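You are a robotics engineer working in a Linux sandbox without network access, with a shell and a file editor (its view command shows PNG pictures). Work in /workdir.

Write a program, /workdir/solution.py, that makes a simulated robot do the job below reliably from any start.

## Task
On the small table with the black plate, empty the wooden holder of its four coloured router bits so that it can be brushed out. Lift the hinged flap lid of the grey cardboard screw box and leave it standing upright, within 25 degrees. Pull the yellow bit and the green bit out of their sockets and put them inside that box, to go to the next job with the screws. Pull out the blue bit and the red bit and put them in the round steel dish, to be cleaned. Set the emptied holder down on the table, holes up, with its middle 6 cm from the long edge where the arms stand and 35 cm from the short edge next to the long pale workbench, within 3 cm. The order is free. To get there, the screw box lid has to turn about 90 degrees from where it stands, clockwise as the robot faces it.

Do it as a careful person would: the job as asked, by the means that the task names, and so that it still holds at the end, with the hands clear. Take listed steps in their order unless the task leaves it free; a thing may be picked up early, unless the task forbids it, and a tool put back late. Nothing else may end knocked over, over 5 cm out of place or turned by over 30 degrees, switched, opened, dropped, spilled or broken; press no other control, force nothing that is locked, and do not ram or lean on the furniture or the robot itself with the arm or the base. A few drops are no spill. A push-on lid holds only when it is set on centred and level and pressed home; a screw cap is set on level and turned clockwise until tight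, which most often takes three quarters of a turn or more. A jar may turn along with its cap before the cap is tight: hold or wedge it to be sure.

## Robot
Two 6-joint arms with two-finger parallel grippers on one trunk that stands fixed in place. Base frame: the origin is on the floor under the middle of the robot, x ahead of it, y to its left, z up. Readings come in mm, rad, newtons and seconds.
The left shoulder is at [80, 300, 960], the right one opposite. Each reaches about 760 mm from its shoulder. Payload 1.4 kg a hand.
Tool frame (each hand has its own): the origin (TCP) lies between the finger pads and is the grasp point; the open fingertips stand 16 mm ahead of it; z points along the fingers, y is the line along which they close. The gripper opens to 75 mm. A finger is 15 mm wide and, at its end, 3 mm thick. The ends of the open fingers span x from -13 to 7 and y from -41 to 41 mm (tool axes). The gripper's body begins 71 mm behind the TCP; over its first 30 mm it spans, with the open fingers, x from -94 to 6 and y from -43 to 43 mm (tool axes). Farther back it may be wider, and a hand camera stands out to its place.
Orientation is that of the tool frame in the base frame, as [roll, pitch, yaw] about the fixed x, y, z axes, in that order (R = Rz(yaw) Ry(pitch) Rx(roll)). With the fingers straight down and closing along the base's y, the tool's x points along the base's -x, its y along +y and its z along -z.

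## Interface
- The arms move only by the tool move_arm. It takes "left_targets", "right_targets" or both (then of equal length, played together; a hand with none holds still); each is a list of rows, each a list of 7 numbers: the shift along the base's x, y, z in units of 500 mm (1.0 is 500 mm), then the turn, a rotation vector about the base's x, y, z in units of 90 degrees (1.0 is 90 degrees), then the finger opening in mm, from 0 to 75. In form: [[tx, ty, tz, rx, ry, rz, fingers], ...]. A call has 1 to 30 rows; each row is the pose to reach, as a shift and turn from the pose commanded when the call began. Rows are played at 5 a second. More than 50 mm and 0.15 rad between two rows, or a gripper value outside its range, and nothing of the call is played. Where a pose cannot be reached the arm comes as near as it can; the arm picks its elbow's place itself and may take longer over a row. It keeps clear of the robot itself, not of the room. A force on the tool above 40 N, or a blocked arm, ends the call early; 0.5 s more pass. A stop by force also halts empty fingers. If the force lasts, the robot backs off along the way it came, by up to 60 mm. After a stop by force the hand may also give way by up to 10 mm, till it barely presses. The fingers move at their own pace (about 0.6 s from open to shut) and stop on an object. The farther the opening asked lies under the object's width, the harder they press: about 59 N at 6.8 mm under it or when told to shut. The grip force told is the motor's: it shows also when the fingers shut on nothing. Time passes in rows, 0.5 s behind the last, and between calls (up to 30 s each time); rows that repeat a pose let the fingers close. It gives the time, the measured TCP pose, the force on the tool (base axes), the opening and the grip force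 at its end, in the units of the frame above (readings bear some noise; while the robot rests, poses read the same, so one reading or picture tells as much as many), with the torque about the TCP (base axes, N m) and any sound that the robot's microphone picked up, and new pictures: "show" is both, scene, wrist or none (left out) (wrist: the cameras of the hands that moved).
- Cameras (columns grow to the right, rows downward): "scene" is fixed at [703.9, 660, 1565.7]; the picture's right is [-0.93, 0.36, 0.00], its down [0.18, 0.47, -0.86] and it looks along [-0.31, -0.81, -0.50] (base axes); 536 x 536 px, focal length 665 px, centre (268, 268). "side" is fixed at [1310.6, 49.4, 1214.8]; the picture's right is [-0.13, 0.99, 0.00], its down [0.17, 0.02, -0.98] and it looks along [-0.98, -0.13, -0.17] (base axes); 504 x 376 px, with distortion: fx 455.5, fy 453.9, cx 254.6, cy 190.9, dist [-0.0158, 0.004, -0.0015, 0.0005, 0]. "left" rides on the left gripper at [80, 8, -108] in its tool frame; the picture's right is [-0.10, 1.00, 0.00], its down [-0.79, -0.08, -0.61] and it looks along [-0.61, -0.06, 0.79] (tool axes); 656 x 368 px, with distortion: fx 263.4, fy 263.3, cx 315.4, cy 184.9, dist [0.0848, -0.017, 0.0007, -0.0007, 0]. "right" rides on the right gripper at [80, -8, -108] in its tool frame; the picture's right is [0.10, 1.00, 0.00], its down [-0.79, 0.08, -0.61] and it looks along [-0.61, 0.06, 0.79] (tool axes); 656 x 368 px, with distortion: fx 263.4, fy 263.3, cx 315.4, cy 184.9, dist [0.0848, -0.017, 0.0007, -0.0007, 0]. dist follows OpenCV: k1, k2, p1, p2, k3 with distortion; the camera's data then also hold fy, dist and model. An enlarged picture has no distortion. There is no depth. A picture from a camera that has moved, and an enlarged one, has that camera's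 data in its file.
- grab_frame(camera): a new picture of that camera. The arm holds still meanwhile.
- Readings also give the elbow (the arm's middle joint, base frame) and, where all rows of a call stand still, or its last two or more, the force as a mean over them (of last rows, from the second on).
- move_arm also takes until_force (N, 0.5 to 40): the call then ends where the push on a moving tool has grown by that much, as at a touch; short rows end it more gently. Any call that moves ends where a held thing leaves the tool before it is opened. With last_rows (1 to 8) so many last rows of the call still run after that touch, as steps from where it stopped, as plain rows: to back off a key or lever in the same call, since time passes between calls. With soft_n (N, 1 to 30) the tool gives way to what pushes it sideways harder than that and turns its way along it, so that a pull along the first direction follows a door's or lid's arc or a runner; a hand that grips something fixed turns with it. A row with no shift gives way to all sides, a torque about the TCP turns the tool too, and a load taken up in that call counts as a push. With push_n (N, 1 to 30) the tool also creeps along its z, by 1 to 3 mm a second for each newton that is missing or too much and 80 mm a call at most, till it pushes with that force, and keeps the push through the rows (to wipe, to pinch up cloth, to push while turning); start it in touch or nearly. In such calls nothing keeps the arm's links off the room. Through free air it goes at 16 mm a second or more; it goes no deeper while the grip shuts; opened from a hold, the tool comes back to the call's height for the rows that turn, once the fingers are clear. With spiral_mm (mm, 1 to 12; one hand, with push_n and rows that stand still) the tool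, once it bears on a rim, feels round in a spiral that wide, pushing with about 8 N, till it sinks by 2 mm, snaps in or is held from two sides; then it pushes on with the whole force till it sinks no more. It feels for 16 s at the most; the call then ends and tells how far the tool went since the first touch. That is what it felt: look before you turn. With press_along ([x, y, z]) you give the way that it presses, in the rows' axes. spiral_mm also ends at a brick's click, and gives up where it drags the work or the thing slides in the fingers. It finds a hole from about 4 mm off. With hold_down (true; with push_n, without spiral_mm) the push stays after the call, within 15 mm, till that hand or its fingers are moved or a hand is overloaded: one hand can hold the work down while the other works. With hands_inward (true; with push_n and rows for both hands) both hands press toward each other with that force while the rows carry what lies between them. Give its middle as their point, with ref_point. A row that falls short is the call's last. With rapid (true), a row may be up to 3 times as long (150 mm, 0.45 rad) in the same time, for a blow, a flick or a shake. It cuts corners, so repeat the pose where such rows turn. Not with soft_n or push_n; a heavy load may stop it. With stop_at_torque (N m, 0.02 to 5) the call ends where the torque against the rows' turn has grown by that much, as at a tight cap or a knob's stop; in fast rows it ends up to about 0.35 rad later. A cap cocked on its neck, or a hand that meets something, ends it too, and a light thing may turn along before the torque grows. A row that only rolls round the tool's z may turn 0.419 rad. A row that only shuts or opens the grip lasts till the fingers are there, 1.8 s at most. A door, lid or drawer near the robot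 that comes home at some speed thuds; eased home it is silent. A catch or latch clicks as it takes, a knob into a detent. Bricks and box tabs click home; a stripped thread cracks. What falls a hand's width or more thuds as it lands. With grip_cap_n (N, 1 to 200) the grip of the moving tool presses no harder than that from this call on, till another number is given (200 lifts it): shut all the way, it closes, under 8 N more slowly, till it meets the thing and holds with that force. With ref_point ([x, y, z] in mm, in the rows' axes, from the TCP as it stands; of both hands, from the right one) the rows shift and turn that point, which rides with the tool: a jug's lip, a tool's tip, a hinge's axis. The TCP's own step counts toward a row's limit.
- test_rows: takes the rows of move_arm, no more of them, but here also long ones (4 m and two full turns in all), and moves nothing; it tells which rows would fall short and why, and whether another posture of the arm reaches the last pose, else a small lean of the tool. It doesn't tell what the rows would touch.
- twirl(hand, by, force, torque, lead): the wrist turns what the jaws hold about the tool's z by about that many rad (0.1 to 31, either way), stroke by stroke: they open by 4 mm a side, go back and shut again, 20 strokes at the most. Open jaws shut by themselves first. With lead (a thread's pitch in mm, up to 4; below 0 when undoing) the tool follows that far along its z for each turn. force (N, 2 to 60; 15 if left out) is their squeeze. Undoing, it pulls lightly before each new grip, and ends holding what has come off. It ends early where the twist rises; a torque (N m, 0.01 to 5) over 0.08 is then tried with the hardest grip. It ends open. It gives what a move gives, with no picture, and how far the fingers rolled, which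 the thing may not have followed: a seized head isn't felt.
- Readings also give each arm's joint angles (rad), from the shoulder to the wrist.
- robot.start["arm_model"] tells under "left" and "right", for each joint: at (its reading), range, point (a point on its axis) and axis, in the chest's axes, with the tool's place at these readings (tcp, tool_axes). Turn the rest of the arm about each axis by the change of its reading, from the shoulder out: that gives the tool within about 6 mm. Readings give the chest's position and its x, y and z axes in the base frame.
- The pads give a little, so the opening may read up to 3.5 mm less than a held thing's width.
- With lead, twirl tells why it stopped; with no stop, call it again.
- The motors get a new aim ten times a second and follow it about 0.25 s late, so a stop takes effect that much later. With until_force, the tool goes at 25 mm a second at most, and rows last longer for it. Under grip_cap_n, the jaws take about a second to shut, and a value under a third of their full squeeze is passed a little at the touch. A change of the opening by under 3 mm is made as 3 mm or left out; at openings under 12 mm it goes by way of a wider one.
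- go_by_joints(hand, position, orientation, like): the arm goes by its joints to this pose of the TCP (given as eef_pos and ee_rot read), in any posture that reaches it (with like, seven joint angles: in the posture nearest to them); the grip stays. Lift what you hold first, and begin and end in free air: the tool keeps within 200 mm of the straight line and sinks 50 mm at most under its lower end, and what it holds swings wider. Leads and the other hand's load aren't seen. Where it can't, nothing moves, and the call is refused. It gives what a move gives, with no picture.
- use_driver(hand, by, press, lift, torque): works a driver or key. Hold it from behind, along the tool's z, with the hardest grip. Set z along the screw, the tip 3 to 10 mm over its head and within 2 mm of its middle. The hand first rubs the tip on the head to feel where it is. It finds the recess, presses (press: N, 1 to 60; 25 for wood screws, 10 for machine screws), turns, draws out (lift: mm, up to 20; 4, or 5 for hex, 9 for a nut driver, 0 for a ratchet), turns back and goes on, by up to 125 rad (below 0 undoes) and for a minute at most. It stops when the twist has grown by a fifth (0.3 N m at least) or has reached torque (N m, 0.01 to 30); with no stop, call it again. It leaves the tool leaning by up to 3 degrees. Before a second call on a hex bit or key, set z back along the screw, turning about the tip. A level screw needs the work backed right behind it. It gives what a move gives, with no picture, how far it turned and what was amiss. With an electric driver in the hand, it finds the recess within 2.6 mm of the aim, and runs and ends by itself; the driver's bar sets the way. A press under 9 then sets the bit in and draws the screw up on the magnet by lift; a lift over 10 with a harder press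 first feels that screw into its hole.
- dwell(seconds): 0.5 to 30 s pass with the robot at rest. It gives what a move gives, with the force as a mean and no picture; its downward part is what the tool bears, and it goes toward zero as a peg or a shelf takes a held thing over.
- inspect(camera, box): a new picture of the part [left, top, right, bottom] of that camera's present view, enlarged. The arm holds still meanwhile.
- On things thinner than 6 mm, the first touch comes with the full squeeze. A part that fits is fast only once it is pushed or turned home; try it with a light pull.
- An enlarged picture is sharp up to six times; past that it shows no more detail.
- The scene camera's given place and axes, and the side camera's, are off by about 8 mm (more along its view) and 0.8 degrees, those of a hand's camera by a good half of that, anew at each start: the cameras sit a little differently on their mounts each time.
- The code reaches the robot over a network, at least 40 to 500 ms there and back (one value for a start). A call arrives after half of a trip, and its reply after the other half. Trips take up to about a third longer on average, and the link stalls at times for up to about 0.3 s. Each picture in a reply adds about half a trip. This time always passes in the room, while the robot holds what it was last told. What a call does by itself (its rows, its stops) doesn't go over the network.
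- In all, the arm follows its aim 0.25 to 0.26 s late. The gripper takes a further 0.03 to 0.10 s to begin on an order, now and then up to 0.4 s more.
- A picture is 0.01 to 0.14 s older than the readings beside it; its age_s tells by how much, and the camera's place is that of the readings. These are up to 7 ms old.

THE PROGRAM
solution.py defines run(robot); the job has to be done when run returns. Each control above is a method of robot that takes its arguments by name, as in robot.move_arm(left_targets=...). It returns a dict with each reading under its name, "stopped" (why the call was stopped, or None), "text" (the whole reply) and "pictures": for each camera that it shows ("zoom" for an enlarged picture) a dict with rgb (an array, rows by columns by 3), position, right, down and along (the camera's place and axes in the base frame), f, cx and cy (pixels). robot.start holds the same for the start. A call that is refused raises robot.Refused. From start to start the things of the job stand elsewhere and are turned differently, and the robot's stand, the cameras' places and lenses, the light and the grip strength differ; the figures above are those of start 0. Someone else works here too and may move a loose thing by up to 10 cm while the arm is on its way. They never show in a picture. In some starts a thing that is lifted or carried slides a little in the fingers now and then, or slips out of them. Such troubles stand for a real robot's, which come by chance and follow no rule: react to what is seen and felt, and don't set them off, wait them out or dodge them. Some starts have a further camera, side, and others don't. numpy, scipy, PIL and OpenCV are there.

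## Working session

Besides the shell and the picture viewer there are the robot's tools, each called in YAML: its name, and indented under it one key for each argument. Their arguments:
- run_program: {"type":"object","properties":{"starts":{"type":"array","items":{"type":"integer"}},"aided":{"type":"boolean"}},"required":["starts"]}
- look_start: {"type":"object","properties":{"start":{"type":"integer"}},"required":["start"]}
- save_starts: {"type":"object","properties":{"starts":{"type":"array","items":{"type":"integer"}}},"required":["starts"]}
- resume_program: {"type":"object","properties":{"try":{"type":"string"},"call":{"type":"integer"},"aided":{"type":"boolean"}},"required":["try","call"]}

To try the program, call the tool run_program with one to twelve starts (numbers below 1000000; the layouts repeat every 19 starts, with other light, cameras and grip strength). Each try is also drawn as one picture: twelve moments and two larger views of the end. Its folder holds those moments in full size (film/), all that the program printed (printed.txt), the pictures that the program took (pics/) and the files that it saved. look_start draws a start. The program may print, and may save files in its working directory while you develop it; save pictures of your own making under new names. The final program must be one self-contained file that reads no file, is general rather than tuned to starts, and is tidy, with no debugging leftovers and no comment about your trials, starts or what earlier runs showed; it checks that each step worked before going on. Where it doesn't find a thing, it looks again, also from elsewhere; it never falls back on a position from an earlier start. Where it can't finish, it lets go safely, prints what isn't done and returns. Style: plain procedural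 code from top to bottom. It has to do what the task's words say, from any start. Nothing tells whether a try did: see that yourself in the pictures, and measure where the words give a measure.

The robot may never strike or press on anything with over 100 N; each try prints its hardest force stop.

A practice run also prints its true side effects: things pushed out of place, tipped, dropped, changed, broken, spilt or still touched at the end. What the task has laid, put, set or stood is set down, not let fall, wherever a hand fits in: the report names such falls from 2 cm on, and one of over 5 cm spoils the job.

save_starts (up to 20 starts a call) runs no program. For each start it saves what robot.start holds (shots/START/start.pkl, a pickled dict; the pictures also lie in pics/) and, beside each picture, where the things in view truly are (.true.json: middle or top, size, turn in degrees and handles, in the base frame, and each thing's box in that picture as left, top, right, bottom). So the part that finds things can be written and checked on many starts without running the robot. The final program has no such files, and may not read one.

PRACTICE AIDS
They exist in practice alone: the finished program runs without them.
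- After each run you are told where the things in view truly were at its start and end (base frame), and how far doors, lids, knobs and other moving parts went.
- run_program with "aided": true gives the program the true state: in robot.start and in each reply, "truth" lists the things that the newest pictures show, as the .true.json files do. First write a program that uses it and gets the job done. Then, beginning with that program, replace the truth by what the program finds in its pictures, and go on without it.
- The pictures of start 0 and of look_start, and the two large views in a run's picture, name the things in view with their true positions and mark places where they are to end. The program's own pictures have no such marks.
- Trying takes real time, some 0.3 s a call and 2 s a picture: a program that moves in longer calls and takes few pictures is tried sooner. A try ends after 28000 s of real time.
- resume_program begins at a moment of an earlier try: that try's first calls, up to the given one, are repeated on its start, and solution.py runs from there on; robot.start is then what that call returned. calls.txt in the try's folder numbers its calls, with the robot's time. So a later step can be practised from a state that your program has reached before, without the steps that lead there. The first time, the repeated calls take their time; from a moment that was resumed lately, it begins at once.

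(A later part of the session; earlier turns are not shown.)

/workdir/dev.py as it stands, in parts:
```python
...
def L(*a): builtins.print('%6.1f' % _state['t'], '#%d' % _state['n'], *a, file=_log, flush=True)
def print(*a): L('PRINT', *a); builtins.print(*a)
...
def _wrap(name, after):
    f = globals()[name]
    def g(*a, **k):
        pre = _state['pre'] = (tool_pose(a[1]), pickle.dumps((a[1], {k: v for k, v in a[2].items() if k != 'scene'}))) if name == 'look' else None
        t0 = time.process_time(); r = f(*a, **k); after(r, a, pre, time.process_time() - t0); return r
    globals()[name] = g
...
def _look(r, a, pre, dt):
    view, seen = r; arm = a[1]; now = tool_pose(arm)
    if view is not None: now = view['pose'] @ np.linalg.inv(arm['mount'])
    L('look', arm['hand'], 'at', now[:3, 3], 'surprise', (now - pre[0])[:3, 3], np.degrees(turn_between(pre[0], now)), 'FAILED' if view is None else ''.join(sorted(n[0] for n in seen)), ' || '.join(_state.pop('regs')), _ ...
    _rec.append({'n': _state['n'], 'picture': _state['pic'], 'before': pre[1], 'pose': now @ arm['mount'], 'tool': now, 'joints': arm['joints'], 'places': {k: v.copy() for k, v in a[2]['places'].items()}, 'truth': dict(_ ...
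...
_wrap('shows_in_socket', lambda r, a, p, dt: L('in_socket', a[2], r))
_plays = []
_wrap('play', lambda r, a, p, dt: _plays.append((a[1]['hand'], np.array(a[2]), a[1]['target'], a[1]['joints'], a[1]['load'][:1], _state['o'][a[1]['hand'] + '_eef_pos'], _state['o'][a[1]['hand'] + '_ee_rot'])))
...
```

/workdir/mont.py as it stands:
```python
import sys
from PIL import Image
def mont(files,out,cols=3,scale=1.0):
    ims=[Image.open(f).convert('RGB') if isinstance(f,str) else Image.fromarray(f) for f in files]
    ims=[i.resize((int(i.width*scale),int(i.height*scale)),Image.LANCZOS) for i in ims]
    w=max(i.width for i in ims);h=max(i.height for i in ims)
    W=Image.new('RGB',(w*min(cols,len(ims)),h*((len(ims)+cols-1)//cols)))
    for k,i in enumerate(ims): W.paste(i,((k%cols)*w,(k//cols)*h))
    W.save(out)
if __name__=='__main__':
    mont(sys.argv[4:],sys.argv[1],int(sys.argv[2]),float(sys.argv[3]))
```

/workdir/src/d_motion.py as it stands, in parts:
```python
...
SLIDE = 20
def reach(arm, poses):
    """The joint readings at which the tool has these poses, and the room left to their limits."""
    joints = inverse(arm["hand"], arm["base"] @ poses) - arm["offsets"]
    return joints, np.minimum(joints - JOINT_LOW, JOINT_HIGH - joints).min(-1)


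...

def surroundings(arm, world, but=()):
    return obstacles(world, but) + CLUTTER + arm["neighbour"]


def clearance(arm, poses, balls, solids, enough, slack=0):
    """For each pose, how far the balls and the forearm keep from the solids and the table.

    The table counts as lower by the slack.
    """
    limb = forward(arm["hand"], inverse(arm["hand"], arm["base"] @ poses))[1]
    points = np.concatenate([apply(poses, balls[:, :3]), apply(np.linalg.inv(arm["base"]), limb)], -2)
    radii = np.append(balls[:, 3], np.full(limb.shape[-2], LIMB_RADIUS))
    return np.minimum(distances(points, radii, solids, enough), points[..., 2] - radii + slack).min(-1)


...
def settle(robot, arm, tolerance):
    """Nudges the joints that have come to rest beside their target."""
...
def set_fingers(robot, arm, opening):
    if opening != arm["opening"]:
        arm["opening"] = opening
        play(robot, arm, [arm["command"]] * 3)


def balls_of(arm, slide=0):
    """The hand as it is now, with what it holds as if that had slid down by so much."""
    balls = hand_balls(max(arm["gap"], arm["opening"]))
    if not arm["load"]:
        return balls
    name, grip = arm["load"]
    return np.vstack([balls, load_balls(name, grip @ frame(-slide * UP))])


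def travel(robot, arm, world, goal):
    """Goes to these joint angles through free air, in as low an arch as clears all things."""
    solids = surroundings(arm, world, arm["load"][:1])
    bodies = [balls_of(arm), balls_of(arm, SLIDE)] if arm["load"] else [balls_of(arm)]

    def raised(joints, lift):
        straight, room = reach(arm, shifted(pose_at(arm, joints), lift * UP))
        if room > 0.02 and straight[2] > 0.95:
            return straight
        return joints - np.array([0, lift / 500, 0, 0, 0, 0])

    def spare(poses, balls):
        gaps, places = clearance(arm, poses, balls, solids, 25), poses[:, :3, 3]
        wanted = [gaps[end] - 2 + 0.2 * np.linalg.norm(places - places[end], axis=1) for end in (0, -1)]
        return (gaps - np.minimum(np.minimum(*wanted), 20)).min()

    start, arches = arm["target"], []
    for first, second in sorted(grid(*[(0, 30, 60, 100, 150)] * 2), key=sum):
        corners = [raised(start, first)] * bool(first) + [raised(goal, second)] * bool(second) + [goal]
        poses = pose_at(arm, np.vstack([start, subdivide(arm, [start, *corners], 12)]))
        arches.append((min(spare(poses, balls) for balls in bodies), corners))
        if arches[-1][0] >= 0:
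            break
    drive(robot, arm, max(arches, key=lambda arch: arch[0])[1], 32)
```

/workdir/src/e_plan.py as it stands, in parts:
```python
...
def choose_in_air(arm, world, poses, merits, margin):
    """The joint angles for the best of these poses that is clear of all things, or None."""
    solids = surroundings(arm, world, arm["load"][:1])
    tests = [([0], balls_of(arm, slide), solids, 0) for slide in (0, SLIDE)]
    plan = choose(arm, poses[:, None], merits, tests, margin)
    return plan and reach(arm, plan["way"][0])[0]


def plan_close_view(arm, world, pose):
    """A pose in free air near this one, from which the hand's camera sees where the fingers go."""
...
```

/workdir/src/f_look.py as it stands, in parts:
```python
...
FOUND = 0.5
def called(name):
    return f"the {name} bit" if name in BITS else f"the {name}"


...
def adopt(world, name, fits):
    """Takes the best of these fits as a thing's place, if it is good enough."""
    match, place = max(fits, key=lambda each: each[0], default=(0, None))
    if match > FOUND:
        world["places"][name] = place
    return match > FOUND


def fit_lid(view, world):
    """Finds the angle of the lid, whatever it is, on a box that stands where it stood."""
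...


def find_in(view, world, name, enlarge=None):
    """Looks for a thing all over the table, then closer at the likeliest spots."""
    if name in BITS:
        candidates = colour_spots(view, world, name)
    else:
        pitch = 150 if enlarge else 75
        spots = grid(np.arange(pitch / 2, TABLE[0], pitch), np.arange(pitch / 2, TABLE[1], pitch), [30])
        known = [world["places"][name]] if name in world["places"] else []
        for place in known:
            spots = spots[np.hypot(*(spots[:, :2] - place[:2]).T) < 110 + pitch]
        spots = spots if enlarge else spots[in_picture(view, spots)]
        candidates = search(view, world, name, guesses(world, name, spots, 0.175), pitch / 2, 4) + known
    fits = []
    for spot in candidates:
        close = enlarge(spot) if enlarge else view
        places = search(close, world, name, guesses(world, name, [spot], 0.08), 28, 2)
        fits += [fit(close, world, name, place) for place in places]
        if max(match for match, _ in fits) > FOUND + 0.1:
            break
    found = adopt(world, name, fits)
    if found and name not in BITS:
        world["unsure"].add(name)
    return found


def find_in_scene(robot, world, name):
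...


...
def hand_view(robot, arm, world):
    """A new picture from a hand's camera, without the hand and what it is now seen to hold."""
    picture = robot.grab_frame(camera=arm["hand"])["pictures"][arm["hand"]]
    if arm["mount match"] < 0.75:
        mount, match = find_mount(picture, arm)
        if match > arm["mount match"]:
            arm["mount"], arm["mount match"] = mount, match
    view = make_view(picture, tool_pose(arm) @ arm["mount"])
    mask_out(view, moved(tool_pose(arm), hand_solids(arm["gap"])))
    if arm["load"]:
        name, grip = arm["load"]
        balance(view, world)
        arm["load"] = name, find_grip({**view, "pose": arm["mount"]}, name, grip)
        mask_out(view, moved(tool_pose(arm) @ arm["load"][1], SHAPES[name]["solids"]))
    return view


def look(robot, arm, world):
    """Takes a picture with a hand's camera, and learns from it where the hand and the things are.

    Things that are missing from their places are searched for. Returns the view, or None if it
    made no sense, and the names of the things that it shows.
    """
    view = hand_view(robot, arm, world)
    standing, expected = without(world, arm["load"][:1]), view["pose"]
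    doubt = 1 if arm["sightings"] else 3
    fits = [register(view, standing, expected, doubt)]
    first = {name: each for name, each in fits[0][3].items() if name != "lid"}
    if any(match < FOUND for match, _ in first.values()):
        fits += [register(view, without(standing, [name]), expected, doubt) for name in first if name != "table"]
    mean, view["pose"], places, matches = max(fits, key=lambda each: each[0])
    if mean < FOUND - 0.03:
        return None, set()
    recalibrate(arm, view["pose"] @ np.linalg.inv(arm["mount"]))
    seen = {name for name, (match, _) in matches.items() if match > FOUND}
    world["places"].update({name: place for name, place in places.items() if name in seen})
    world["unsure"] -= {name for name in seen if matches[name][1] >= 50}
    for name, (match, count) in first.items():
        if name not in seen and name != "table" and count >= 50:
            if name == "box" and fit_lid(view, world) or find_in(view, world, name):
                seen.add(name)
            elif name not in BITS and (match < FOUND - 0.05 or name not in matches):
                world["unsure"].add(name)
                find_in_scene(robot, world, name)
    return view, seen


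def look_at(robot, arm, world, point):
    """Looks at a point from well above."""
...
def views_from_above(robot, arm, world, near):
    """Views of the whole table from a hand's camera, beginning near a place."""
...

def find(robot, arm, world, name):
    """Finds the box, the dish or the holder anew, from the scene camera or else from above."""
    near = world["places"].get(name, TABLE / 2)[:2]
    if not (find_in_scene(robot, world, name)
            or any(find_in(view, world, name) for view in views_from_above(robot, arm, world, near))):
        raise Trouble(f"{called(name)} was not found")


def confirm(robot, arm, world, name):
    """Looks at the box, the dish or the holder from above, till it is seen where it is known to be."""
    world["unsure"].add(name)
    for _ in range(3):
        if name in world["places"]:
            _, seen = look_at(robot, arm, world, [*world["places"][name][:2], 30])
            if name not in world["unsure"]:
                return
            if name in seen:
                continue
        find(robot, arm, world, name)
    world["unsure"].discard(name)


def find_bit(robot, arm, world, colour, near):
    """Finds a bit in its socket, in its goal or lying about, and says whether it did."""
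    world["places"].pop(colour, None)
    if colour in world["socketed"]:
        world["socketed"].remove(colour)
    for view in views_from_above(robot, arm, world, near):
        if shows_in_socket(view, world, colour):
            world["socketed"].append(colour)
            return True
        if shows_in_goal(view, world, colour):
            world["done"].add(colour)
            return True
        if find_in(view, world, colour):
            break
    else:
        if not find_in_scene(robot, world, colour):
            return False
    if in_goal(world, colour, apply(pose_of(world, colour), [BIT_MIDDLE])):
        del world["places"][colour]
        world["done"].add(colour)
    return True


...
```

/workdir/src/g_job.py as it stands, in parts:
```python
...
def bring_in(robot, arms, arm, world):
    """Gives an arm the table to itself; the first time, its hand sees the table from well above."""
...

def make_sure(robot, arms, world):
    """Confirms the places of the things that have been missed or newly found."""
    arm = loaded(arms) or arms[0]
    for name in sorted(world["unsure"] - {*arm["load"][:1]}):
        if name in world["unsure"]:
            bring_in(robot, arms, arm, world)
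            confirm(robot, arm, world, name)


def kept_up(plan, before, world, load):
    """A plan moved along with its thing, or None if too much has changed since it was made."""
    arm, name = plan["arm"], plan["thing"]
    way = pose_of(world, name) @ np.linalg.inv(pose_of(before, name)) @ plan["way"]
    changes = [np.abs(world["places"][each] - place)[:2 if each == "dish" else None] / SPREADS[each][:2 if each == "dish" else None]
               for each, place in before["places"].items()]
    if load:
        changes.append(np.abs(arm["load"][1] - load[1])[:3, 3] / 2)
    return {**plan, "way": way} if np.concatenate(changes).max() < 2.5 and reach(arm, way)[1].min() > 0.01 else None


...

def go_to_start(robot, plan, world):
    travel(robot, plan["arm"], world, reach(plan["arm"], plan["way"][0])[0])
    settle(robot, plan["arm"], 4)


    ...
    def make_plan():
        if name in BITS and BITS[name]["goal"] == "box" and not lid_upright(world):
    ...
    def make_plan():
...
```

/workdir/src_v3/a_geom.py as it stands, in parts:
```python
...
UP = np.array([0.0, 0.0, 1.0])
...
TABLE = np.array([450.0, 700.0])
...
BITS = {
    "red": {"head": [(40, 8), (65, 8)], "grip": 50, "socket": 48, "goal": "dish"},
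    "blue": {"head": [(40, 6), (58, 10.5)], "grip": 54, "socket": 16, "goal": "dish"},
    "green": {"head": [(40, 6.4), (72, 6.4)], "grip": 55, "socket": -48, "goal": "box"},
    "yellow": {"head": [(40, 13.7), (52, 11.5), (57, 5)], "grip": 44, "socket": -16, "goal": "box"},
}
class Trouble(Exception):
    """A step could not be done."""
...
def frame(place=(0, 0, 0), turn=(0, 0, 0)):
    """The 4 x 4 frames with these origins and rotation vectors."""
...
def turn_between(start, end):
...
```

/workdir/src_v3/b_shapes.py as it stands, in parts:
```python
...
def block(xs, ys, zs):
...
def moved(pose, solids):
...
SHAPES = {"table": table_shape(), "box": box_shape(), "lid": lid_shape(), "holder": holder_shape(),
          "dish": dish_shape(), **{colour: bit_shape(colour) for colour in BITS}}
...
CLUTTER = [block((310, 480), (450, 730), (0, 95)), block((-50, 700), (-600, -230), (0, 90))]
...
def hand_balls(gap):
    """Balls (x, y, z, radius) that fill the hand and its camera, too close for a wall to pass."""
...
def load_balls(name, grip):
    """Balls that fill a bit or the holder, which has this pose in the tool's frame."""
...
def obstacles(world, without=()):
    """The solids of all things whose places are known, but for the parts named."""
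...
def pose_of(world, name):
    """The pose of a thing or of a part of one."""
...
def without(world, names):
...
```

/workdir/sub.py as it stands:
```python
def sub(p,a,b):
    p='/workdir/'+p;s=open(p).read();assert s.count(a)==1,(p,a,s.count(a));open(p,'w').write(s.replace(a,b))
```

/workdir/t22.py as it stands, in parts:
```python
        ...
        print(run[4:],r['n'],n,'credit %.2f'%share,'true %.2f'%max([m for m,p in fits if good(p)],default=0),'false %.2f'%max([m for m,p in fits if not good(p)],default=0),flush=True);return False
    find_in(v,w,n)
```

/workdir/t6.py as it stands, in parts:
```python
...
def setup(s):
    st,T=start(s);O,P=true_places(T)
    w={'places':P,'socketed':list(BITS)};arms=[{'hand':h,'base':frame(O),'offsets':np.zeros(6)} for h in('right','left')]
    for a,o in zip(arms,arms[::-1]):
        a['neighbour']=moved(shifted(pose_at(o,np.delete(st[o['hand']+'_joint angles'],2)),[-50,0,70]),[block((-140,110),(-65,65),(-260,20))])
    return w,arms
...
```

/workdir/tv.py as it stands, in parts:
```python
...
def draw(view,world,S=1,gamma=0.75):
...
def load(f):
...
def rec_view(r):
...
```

```bash
cd /workdir && sed -i 's/^    find_in(v,w,n)/    import tv;tv.adopt=adopt;find_in(v,w,n)/' t22.py; export OMP_NUM_THREADS=1 OPENBLAS_NUM_THREADS=1; python t22.py 1 009_start15 009_start3 008_start0 > o1.txt & python t22.py 2 009_start14 009_start8 008_start1 > o2.txt; wait; cat o1.txt o2.txt | sort -k3,3 -k5,5n | awk '{printf "%s %s/%s/%s  ", substr($3,1,1), $5,$7,$9} NR%8==0{print ""}'
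```

```text
b 0.40/0.00/0.38  b 0.40/0.00/0.00  b 0.40/0.00/0.00  b 0.40/0.42/0.40  b 0.40/0.00/0.00  b 0.40/0.00/0.00  b 0.40/0.00/0.00  b 0.40/0.00/0.00  
b 0.40/0.00/0.00  b 0.40/0.00/0.00  b 0.40/0.00/0.26  b 0.40/0.02/0.32  b 0.57/0.00/0.54  b 0.57/0.00/0.32  b 0.62/0.00/0.32  b 1.00/0.62/0.37  
b 1.00/0.37/0.59  b 1.00/0.55/0.47  b 1.00/0.60/0.56  b 1.00/0.57/0.35  d 0.40/0.00/0.00  d 0.40/0.00/0.00  d 0.40/0.00/0.00  d 0.40/0.00/0.00  
d 0.40/0.00/0.23  d 0.40/0.00/0.19  d 0.40/0.00/0.23  d 0.41/0.00/0.20  d 0.60/0.00/0.32  d 0.62/0.00/0.36  d 0.68/0.00/0.32  d 0.70/0.00/0.28  
d 0.71/0.43/0.22  d 0.73/0.44/0.26  d 0.78/0.47/0.28  d 0.81/0.50/0.24  d 0.88/0.49/0.31  d 0.96/0.66/0.00  d 0.97/0.60/0.30  d 1.00/0.00/0.36  
d 1.00/0.66/0.00  d 1.00/0.58/0.51  d 1.00/0.72/0.00  d 1.00/0.70/0.00  d 1.00/0.64/0.00  d 1.00/0.59/0.35  d 1.00/0.66/0.00  d 1.00/0.00/0.28  
d 1.00/0.58/0.35  d 1.00/0.66/0.00  d 1.00/0.62/0.00  d 1.00/0.59/0.32  h 0.40/0.00/0.31  h 0.40/0.00/0.00  h 0.40/0.00/0.00  h 0.40/0.00/0.34  
h 0.40/0.00/0.25  h 0.40/0.00/0.35  h 0.40/0.00/0.19  h 0.40/0.00/0.27  h 0.40/0.00/0.26  h 0.40/0.00/0.32  h 0.68/0.00/0.26  h 0.91/0.63/0.32  
h 0.91/0.00/0.46  h 1.00/0.60/0.34  h 1.00/0.65/0.35  h 1.00/0.68/0.35  h 1.00/0.70/0.37  h 1.00/0.66/0.32  h 1.00/0.69/0.41  h 1.00/0.71/0.35  
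h 1.00/0.68/0.39  h 1.00/0.64/0.39  h 1.00/0.63/0.43  h 1.00/0.70/0.27  
```

```bash
cd /workdir && cat o1.txt o2.txt | awk '$9>0.45'; cat > t23.py <<'EOF'
from tv import *
import tv
ims=[];rng=np.random.default_rng(0)
for a in sys.argv[1:]:
    run,k,n=a.split(':');r=[r for r in pickle.load(open(f'runs/{run}/rec.pkl','rb')) if r['n']==int(k)][0]
    v,w,arm=rec_view(r);w['unsure']=set();true=w['places'][n].copy();F=[]
    tv.adopt=lambda w,n,f:F.extend(f)
    for a in (0,2,4):
        w['places'][n]=true+np.pad([80*np.cos(a),80*np.sin(a),0.3*(n!='dish')],(0,len(true)-3));find_in(v,w,n)
    good=lambda p:np.hypot(*(p-true)[:2])<8 and (n=='dish' or abs(np.sin(p[2]-true[2]))<0.1)
    m,p=max([f for f in F if not good(f[1])],key=lambda f:f[0]);print(run,k,m,p,true,max([f[0] for f in F if good(f[1])],default=0))
    ims.append(draw(v,{**w,'places':{n:p}},1))
mont(ims,'pics/false.png',2)
EOF
python t23.py $(cat o1.txt o2.txt | awk '$9>0.45{r=($1=="start0"||$1=="start1")?"008_":"009_"; print r $1":"$2":"$3}')
```

```text
start3 12 holder credit 0.91 true 0.00 false 0.46
start14 115 box credit 1.00 true 0.37 false 0.59
start1 71 dish credit 1.00 true 0.58 false 0.51
start8 47 box credit 1.00 true 0.60 false 0.56
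start14 27 box credit 0.57 true 0.00 false 0.54
start8 117 box credit 1.00 true 0.55 false 0.47
009_start3 12 0.40642306246483945 [128.44 156.23  -0.02] [129. 145.   0.] 0
009_start14 115 0.5911430241226351 [356.02 105.21   1.4    1.56] [347.   115.    -4.66   1.56] 0.3738660915333887
008_start1 71 0.5063676090197615 [176.03 379.99  -0.  ] [205. 370.   0.] 0.5782319428219852
009_start8 47 0.5560936072751634 [391.87  50.31  -0.8   -0.  ] [379.    61.    -3.93  -0.  ] 0.6019043825578855
009_start14 27 0.5397690027030283 [324.65 350.13   4.34   0.02] [293.   113.     1.55  -0.  ] 0
009_start8 117 0.47266524104313784 [390.5   51.4   -0.77  -0.01] [379.    61.    -3.93   1.59] 0.5535525694696872
```

View /workdir/pics/false.png

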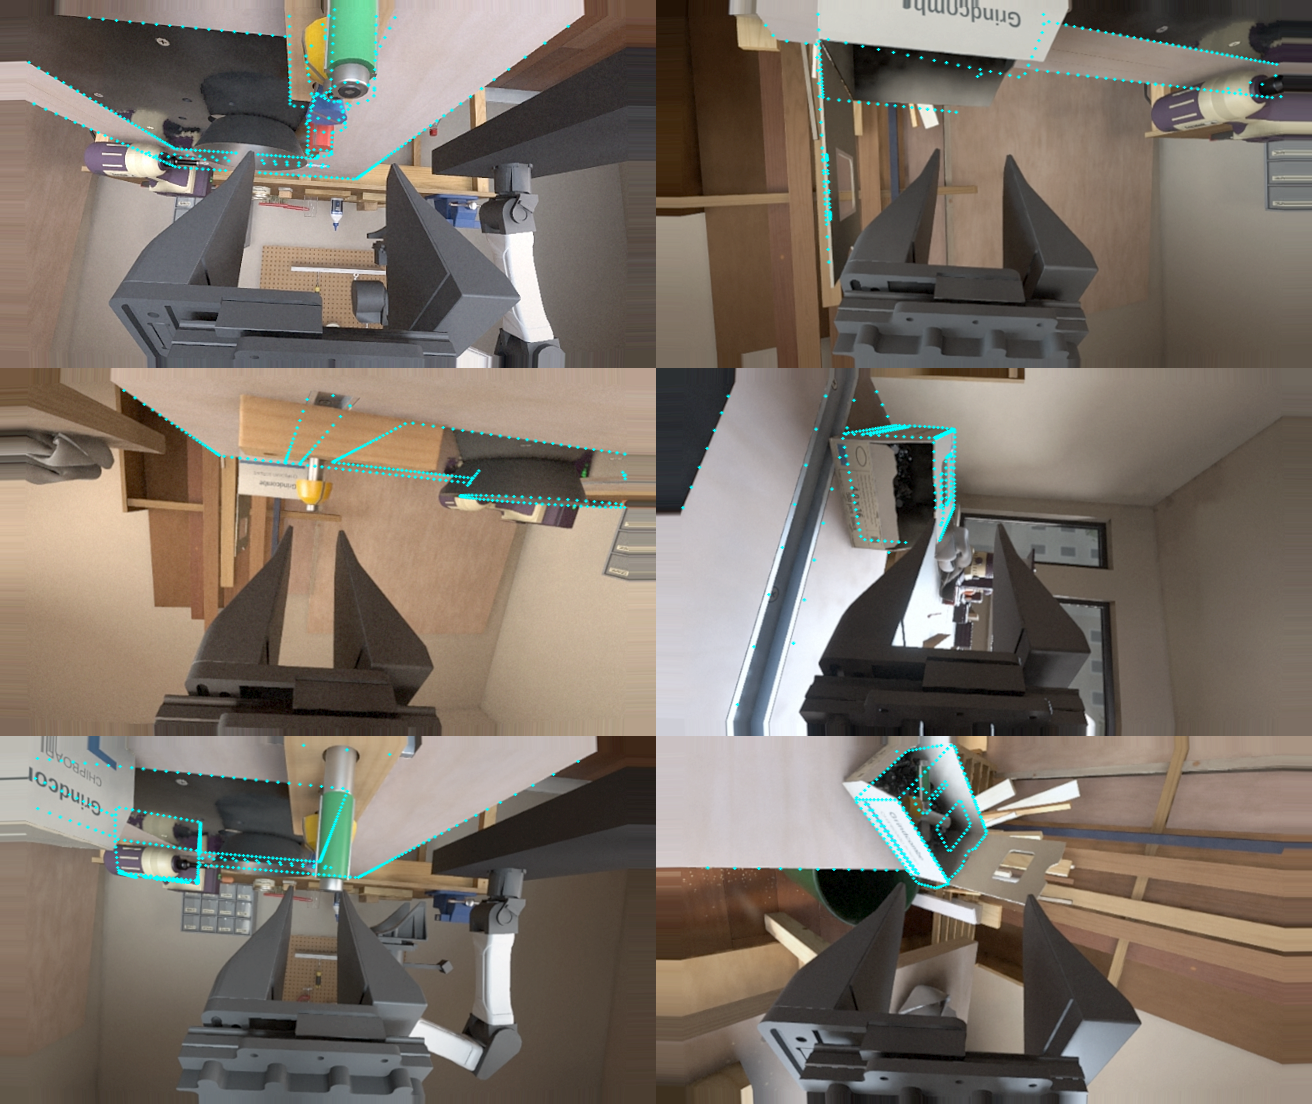

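```bash
cd /workdir && python - <<'EOF'
from sub import sub
sub('src/f_look.py','''    found = adopt(world, name, fits)
    if found and name not in BITS:
        world["unsure"].add(name)
    return found
''','''    return adopt(world, name, fits)
''')
sub('src/f_look.py','''    Things that are missing from their places are searched for. Returns the view, or None if it
    made no sense, and the names of the things that it shows.
''','''    Things that are missing from their places are noted as unsure. Returns the view, or None if
    it made no sense, and the names of the things that it shows.
''')
sub('src/f_look.py','''    world["unsure"] -= {name for name in seen if matches[name][1] >= 50}
    for name, (match, count) in first.items():
        if name not in seen and name != "table" and count >= 50:
            if name == "box" and fit_lid(view, world) or find_in(view, world, name):
                seen.add(name)
            elif name not in BITS and (match < FOUND - 0.05 or name not in matches):
                world["unsure"].add(name)
                find_in_scene(robot, world, name)
    return view, seen
''','''    for name, (match, count) in first.items():
        if name != "table" and (count >= 50 or name in BITS):
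            if name in seen:
                world["unsure"].discard(name)
            elif match < FOUND - 0.05 or name not in matches:
                world["unsure"].add(name)
    return view, seen
''')
s=open('src/f_look.py').read()
a=s.index('def find(');b=s.index('def find_bit(')
s=s[:a]+'''def find(robot, arm, world, name):
    """Finds a thing anew, from the scene camera or else from above."""
    near = world["places"].get(name, TABLE / 2)[:2]
    if not (find_in_scene(robot, world, name)
            or any(find_in(view, world, name) for view in views_from_above(robot, arm, world, near))):
        world["unsure"].discard(name)
        raise Trouble(f"{called(name)} was not found")


def confirm(robot, arm, world, name):
    """Looks at a thing from above, and finds it anew, till it is seen where it is taken to be."""
    world["unsure"].add(name)
    for tries in range(4):
        if name in world["places"]:
            view, _ = look_at(robot, arm, world, [*world["places"][name][:2], 30])
            if name not in world["unsure"]:
                return
            if view is not None and tries != 1 and (
                    name == "box" and fit_lid(view, world) or find_in(view, world, name)):
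                continue
        find(robot, arm, world, name)
    world["unsure"].discard(name)


'''+s[b:]
s=s.replace('''    world["places"].pop(colour, None)
''','''    world["places"].pop(colour, None)
    world["unsure"].discard(colour)
''')
open('src/f_look.py','w').write(s)
sub('src/d_motion.py','''def surroundings(arm, world, but=()):
    return obstacles(world, but) + CLUTTER + arm["neighbour"]
''','''def surroundings(arm, world, but=()):
    """The solids to keep clear of; a thing whose place is unsure may be anywhere near it."""
    solids = obstacles(world, but) + CLUTTER + arm["neighbour"]
    for name in world["unsure"] & {*world["places"]} - {*but}:
        corners = np.concatenate([each for each, _ in obstacles(without(world, {*world["places"]} - {name}))])
        solids.append(block(*np.transpose([corners.min(0) - 100, corners.max(0) + [100, 100, 0]])))
    return solids
''')
s=open('src/g_job.py').read()
a=s.index('def kept_up(');b=s.index('def go_to_start')
s=s[:a]+'''def outline(arm, world):
    """The corners of all things on the table, and of what a hand holds."""
    solids = obstacles(world, arm["load"][:1])
    if arm["load"]:
        solids += moved(arm["load"][1], SHAPES[arm["load"][0]]["solids"])
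    return np.concatenate([corners for corners, _ in solids])


def approach(robot, arms, world, make_plan):
    """Plans a move and goes to its start; looks on the way, and plans anew if things have changed."""
    doubts = []
    for _ in range(7):
        make_sure(robot, arms, world)
        plan = make_plan()
        if plan is None:
            raise Trouble("there is no way to reach it")
        arm, name = plan["arm"], plan["thing"]
        thing = "holder" if name in world["socketed"] else name
        way, before = np.linalg.inv(pose_of(world, name)) @ plan["way"], outline(arm, world)
        bring_in(robot, arms, arm, world)
        viewpoint = plan_close_view(arm, world, plan["way"][plan["key"]])
        for arrived in (False, True):
            if arrived:
                go_to_start(robot, plan, world)
            elif viewpoint is not None:
                travel(robot, arm, world, viewpoint)
            if thing not in look(robot, arm, world)[1] and not arrived and thing != "table":
                world["unsure"].add(thing)
            doubts += world["unsure"]
            world["unsure"] = {each for each in world["unsure"] if doubts.count(each) <= 2}
            plan["way"] = pose_of(world, name) @ way
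            drift = np.linalg.norm(outline(arm, world) - before, axis=1).max()
            if world["unsure"] or drift > 7 or reach(arm, plan["way"])[1].min() < 0.01:
                break
        else:
            return plan
    raise Trouble("what is seen does not settle")


'''+s[b:]
s=s.replace('''    travel(robot, plan["arm"], world, reach(plan["arm"], plan["way"][0])[0])
    settle(robot, plan["arm"], 4)
''','''    arm = plan["arm"]
    if not arm["load"]:
        set_fingers(robot, arm, plan["opening"])
    travel(robot, arm, world, reach(arm, plan["way"][0])[0])
    settle(robot, arm, 4)
''')
s=s.replace('''    if arm:
        name, grip = arm["load"]
''','''    if arm:
        make_sure(robot, arms, world)
        name, grip = arm["load"]
''')
open('src/g_job.py','w').write(s)
sub('dev.py',"''.join(sorted(n[0] for n in seen)),","''.join(sorted(n[0] for n in seen)), '?' + ','.join(a[2]['unsure']) if a[2]['unsure'] else '',")
sub('dev.py',"_plays = []","_wrap('find_grip', lambda r, a, p, dt: np.abs(r - a[2]).max() > 2.5 and L('find_grip', a[1], (r - a[2])[:3, 3], np.degrees(turn_between(a[2], r))))\n_plays = []")
EOF
sed -i "s/w={'places':P,'socketed':list(BITS)}/w={'places':P,'socketed':list(BITS),'unsure':set()}/" t6.py; ./build.sh; sed -n '/^def check_lid/,/^def stand_lid/p' src/g_job.py
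```

```text
def check_lid(robot, arm, world):
    for _ in range(3):
        view, seen = look_at(robot, arm, world, apply(pose_of(world, "box"), [-35, 0, 85]))
        if view is not None and (fit_lid(view, world) or {"box", "lid"} <= seen):
            return
    find(robot, arm, world, "box")


def stand_lid(robot, arms, world):
```

```bash
cd /workdir && python - <<'EOF'
from sub import sub
s=open('src/d_motion.py').read()
a=s.index('def surroundings(');b=s.index('def clearance(')
s=s[:a]+'''def surroundings(arm, world, but=()):
    return obstacles(world, but) + CLUTTER + arm["neighbour"]


'''+s[b:]
a=s.index('def balls_of(');b=s.index('    def raised')
s=s[:a]+'''def hazards(arm, world):
    """What has to be kept apart on a way through the air, as (balls, solids, weight).

    What the hand holds may slide down, and a thing whose place is unsure may be anywhere near it.
    """
    balls, solids = hand_balls(max(arm["gap"], arm["opening"])), surroundings(arm, world, arm["load"][:1])
    pairs = []
    if arm["load"]:
        name, grip = arm["load"]
        pairs.append((load_balls(name, grip @ frame(-SLIDE * UP)), solids, 0.5))
        balls = np.vstack([balls, load_balls(name, grip)])
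    for name in world["unsure"] & {*world["places"]} - {*arm["load"][:1]}:
        corners = np.concatenate([each for each, _ in obstacles(without(world, {*world["places"]} - {name}))])
        pairs.append((balls, [block(*zip(corners.min(0) - 100, corners.max(0) + [100, 100, 0]))], 0.1))
    return [(balls, solids, 1), *pairs]


def travel(robot, arm, world, goal):
    """Goes to these joint angles through free air, in as low an arch as clears all things."""
'''+s[b:]
s=s.replace('''    def spare(poses, balls):''','''    def spare(poses, balls, solids, weight):''')
s=s.replace('''        return (gaps - np.minimum(np.minimum(*wanted), 20)).min()''','''        return weight * (gaps - np.minimum(np.minimum(*wanted), 20)).min()''')
s=s.replace('''    start, arches = arm["target"], []''','''    start, arches, pairs = arm["target"], [], hazards(arm, world)''')
s=s.replace('''min(spare(poses, balls) for balls in bodies)''','''min(spare(poses, *pair) for pair in pairs)''')
open('src/d_motion.py','w').write(s)
sub('src/e_plan.py','''    solids = surroundings(arm, world, arm["load"][:1])
    tests = [([0], balls_of(arm, slide), solids, 0) for slide in (0, SLIDE)]
''','''    tests = [([0], balls, solids, 0) for balls, solids, _ in hazards(arm, world)]
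''')
EOF
./build.sh
```

```text
(no output)
```

run_program:
  starts: [14,15,9]
  aided: true

```text
start 14: the program ran to its end; ended at 204 s after 136 calls; force stops 0; side effects: none; picture: runs/013_start14/film.png
truly, at the start (base frame, mm): screw box lid middle [653.0, -146.0, 945.0], turned to -0.0 degrees (shut 0.0, open 150.0); cove router bit middle [489.0, -121.0, 914.0], turned -50.0 degrees; screw box middle [653.0, -137.0, 912.0], turned 179.0 degrees; flush trim router bit middle [489.0, -153.0, 922.0], turned -30.0 degrees; dovetail router bit middle [489.0, -89.0, 915.0], turned -70.0 degrees; steel parts dish middle [560.0, 135.0, 901.0], turned 41.0 degrees; straight router bit middle [489.0, -57.0, 918.0], turned -90.0 degrees; router bit holder middle [489.0, -105.0, 895.0], turned -90.0 degrees; router table front edge top [400.0, 100.0, 880.0], turned -90.0 degrees; thick pine board middle [540.0, -560.0, 897.0], turned -87.0 degrees; front right middle plate screw middle [487.0, 53.0, 873.0], slid to -0.0 (shut 0.0, open 8.0); pencil middle [635.0, -600.0, 884.0], turned -86.0 degrees; cream driver bit middle [707.0, 233.0, 909.0], turned to -0.0 degrees (shut 0.0, open 360.0); grey rag middle [767.0, -517.0, 908.0], its own corners [[732.0, -454.0, 885.0], [831.0, -526.0, 887.0], [672.0, -630.0, 915.0], [804.0, -493.0, 944.0]], 20% lying open
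truly, at the end (base frame, mm): screw box lid middle [652.0, -197.0, 993.0], turned to 90.9 degrees (shut 0.0, open 150.0); cove router bit middle [640.0, -132.0, 911.0], turned -43.0 degrees; screw box middle [653.0, -137.0, 912.0], turned 179.0 degrees; flush trim router bit middle [652.0, -128.0, 901.0], turned -110.0 degrees; dovetail router bit middle [580.0, 148.0, 892.0], turned 166.0 degrees; steel parts dish middle [561.0, 135.0, 901.0], turned 41.0 degrees; straight router bit middle [596.0, 137.0, 892.0], turned -15.0 degrees; router bit holder middle [416.0, 101.0, 895.0], turned -96.0 degrees; router table front edge top [400.0, 100.0, 880.0], turned -90.0 degrees; front right corner plate screw middle [487.0, -43.0, 873.0], slid to -0.0 (shut 0.0, open 8.0); thick pine board middle [540.0, -560.0, 897.0], turned -87.0 degrees; front right middle plate screw middle [487.0, 53.0, 873.0], slid to -0.0 (shut 0.0, open 8.0); right side plate screw middle [600.0, -43.0, 873.0], slid to -0.0 (shut 0.0, open 8.0); pencil middle [635.0, -600.0, 884.0], turned -86.0 degrees
truly, parts that move: screw box lid turns from 0 (shut) to 150 (open) degrees: -0 at the start, -0 to 90.9 on the way, 90.9 at the end; front right middle plate screw slides from 0 (shut) to 8 (open) mm: -0 at the start, -0 to -0 on the way, -0 at the end; cream driver bit turns from 0 (shut) to 360 (open) degrees: -0 at the start, -0 to -0 on the way, -0 at the end; front left corner plate screw slides from 0 (shut) to 8 (open) mm: -0 at the start, -0 to -0 on the way, -0 at the end; front left middle plate screw slides from 0 (shut) to 8 (open) mm: -0 at the start, -0 to -0 on the way, -0 at the end; left side plate screw slides from 0 (shut) to 8 (open) mm: -0 at the start, -0 to -0 on the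 way, -0 at the end; right side plate screw slides from 0 (shut) to 8 (open) mm: -0 at the start, -0 to -0 on the way, -0 at the end; back right corner plate screw slides from 0 (shut) to 8 (open) mm: -0 at the start, -0 to -0 on the way, -0 at the end
all done

start 15: the program ran to its end; ended at 300 s after 146 calls; force stops 0; side effects: none; picture: runs/013_start15/film.png
truly, at the start (base frame, mm): screw box lid middle [676.0, -180.0, 945.0], turned to -0.0 degrees (shut 0.0, open 150.0); cove router bit middle [489.0, -121.0, 914.0], turned -50.0 degrees; screw box middle [683.0, -185.0, 912.0], turned 52.0 degrees; flush trim router bit middle [489.0, -153.0, 922.0], turned -30.0 degrees; dovetail router bit middle [489.0, -89.0, 915.0], turned -70.0 degrees; steel parts dish middle [604.0, 24.0, 901.0], turned 88.0 degrees; straight router bit middle [489.0, -57.0, 918.0], turned -90.0 degrees; router bit holder middle [489.0, -105.0, 895.0], turned -90.0 degrees; router table front edge top [400.0, 100.0, 880.0], turned -90.0 degrees; thick pine board middle [540.0, -560.0, 897.0], turned -87.0 degrees; front right middle plate screw middle [487.0, 53.0, 873.0], slid to -0.0 (shut 0.0, open 8.0); pencil middle [635.0, -600.0, 884.0], turned -86.0 degrees; cream driver bit middle [707.0, 233.0, 909.0], turned to -0.0 degrees (shut 0.0, open 360.0); grey rag middle [767.0, -517.0, 908.0], its own corners [[732.0, -454.0, 885.0], [831.0, -526.0, 887.0], [672.0, -630.0, 915.0], [804.0, -493.0, 944.0]], 20% lying open
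truly, at the end (base frame, mm): screw box lid middle [635.0, -148.0, 993.0], turned to 92.3 degrees (shut 0.0, open 150.0); cove router bit middle [678.0, -170.0, 904.0], turned 53.0 degrees; screw box middle [683.0, -185.0, 912.0], turned 52.0 degrees; flush trim router bit middle [673.0, -200.0, 925.0], turned -60.0 degrees; dovetail router bit middle [635.0, 53.0, 902.0], turned 82.0 degrees; steel parts dish middle [605.0, 24.0, 901.0], turned 88.0 degrees; straight router bit middle [619.0, 23.0, 892.0], turned -27.0 degrees; router bit holder middle [418.0, 96.0, 895.0], turned -106.0 degrees; router table front edge top [400.0, 100.0, 880.0], turned -90.0 degrees; front right corner plate screw middle [487.0, -43.0, 873.0], slid to -0.0 (shut 0.0, open 8.0); thick pine board middle [540.0, -560.0, 897.0], turned -87.0 degrees; front right middle plate screw middle [487.0, 53.0, 873.0], slid to -0.0 (shut 0.0, open 8.0); pencil middle [635.0, -600.0, 884.0], turned -86.0 degrees
truly, parts that move: screw box lid turns from 0 (shut) to 150 (open) degrees: -0 at the start, -0 to 92.3 on the way, 92.3 at the end; front right middle plate screw slides from 0 (shut) to 8 (open) mm: -0 at the start, -0 to -0 on the way, -0 at the end; cream driver bit turns from 0 (shut) to 360 (open) degrees: -0 at the start, -0 to -0 on the way, -0 at the end; right side plate screw slides from 0 (shut) to 8 (open) mm: -0 at the start, -0 to -0 on the way, -0 at the end; back right corner plate screw slides from 0 (shut) to 8 (open) mm: -0 at the start, -0 to -0 on the way, -0 at the end; cream driver trigger slides from 0 (shut) to 8 (open) mm: -0 at the start, -0 to -0 on the way, -0 at the end; back left middle plate screw slides from 0 (shut) to 8 (open) mm: -0 at the start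, -0 to -0 on the way, -0 at the end; back left corner plate screw slides from 0 (shut) to 8 (open) mm: 3 at the start, 3 to 3 on the way, 3 at the end
the yellow bit was let go in the box and is nowhere else to be seen
all done

start 9: the program ran to its end; ended at 182 s after 129 calls; force stops 0; side effects: none; picture: runs/013_start9/film.png
truly, at the start (base frame, mm): screw box lid middle [749.0, -279.0, 945.0], turned to -0.0 degrees (shut 0.0, open 150.0); cove router bit middle [539.0, -221.0, 914.0], turned -50.0 degrees; screw box middle [741.0, -276.0, 912.0], turned -112.0 degrees; flush trim router bit middle [539.0, -253.0, 922.0], turned -30.0 degrees; dovetail router bit middle [539.0, -189.0, 915.0], turned -70.0 degrees; steel parts dish middle [615.0, -37.0, 901.0], turned -12.0 degrees; straight router bit middle [539.0, -157.0, 918.0], turned -90.0 degrees; router bit holder middle [539.0, -205.0, 895.0], turned -90.0 degrees; router table front edge top [450.0, 0.0, 880.0], turned -90.0 degrees
truly, at the end (base frame, mm): screw box lid middle [797.0, -298.0, 993.0], turned to 91.7 degrees (shut 0.0, open 150.0); cove router bit middle [747.0, -269.0, 912.0], turned -75.0 degrees; screw box middle [741.0, -276.0, 912.0], turned -112.0 degrees; flush trim router bit middle [739.0, -260.0, 900.0], turned 41.0 degrees; dovetail router bit middle [631.0, -43.0, 892.0], turned 52.0 degrees; steel parts dish middle [615.0, -37.0, 901.0], turned -12.0 degrees; straight router bit middle [642.0, -17.0, 892.0], turned 34.0 degrees; router bit holder middle [469.0, 0.0, 895.0], turned -85.0 degrees; router table front edge top [450.0, 0.0, 880.0], turned -90.0 degrees; vice screw bar middle [-70.0, 601.0, 906.0], turned to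 -0.0 degrees (shut 0.0, open 200.0)
truly, parts that move: screw box lid turns from 0 (shut) to 150 (open) degrees: -0 at the start, -0 to 91.7 on the way, 91.7 at the end; front left middle plate screw slides from 0 (shut) to 8 (open) mm: -0 at the start, -0 to -0 on the way, -0 at the end; right side plate screw slides from 0 (shut) to 8 (open) mm: -0 at the start, -0 to -0 on the way, -0 at the end; vice screw bar turns from 0 (shut) to 200 (open) degrees: -0 at the start, -0 to -0 on the way, -0 at the end; cream driver bit turns from 0 (shut) to 360 (open) degrees: -0 at the start, -0 to -0 on the way, -0 at the end; front right middle plate screw slides from 0 (shut) to 8 (open) mm: -0 at the start, -0 to -0 on the way, -0 at the end; cream driver trigger slides from 0 (shut) to 8 (open) mm: -0 at the start, -0 to -0 on the way, -0 at the end; cream driver direction switch slides from -4 (shut) to 4 (open) mm: -4 at the start, -4 to -4 on the way, -4 at the end
all done
```

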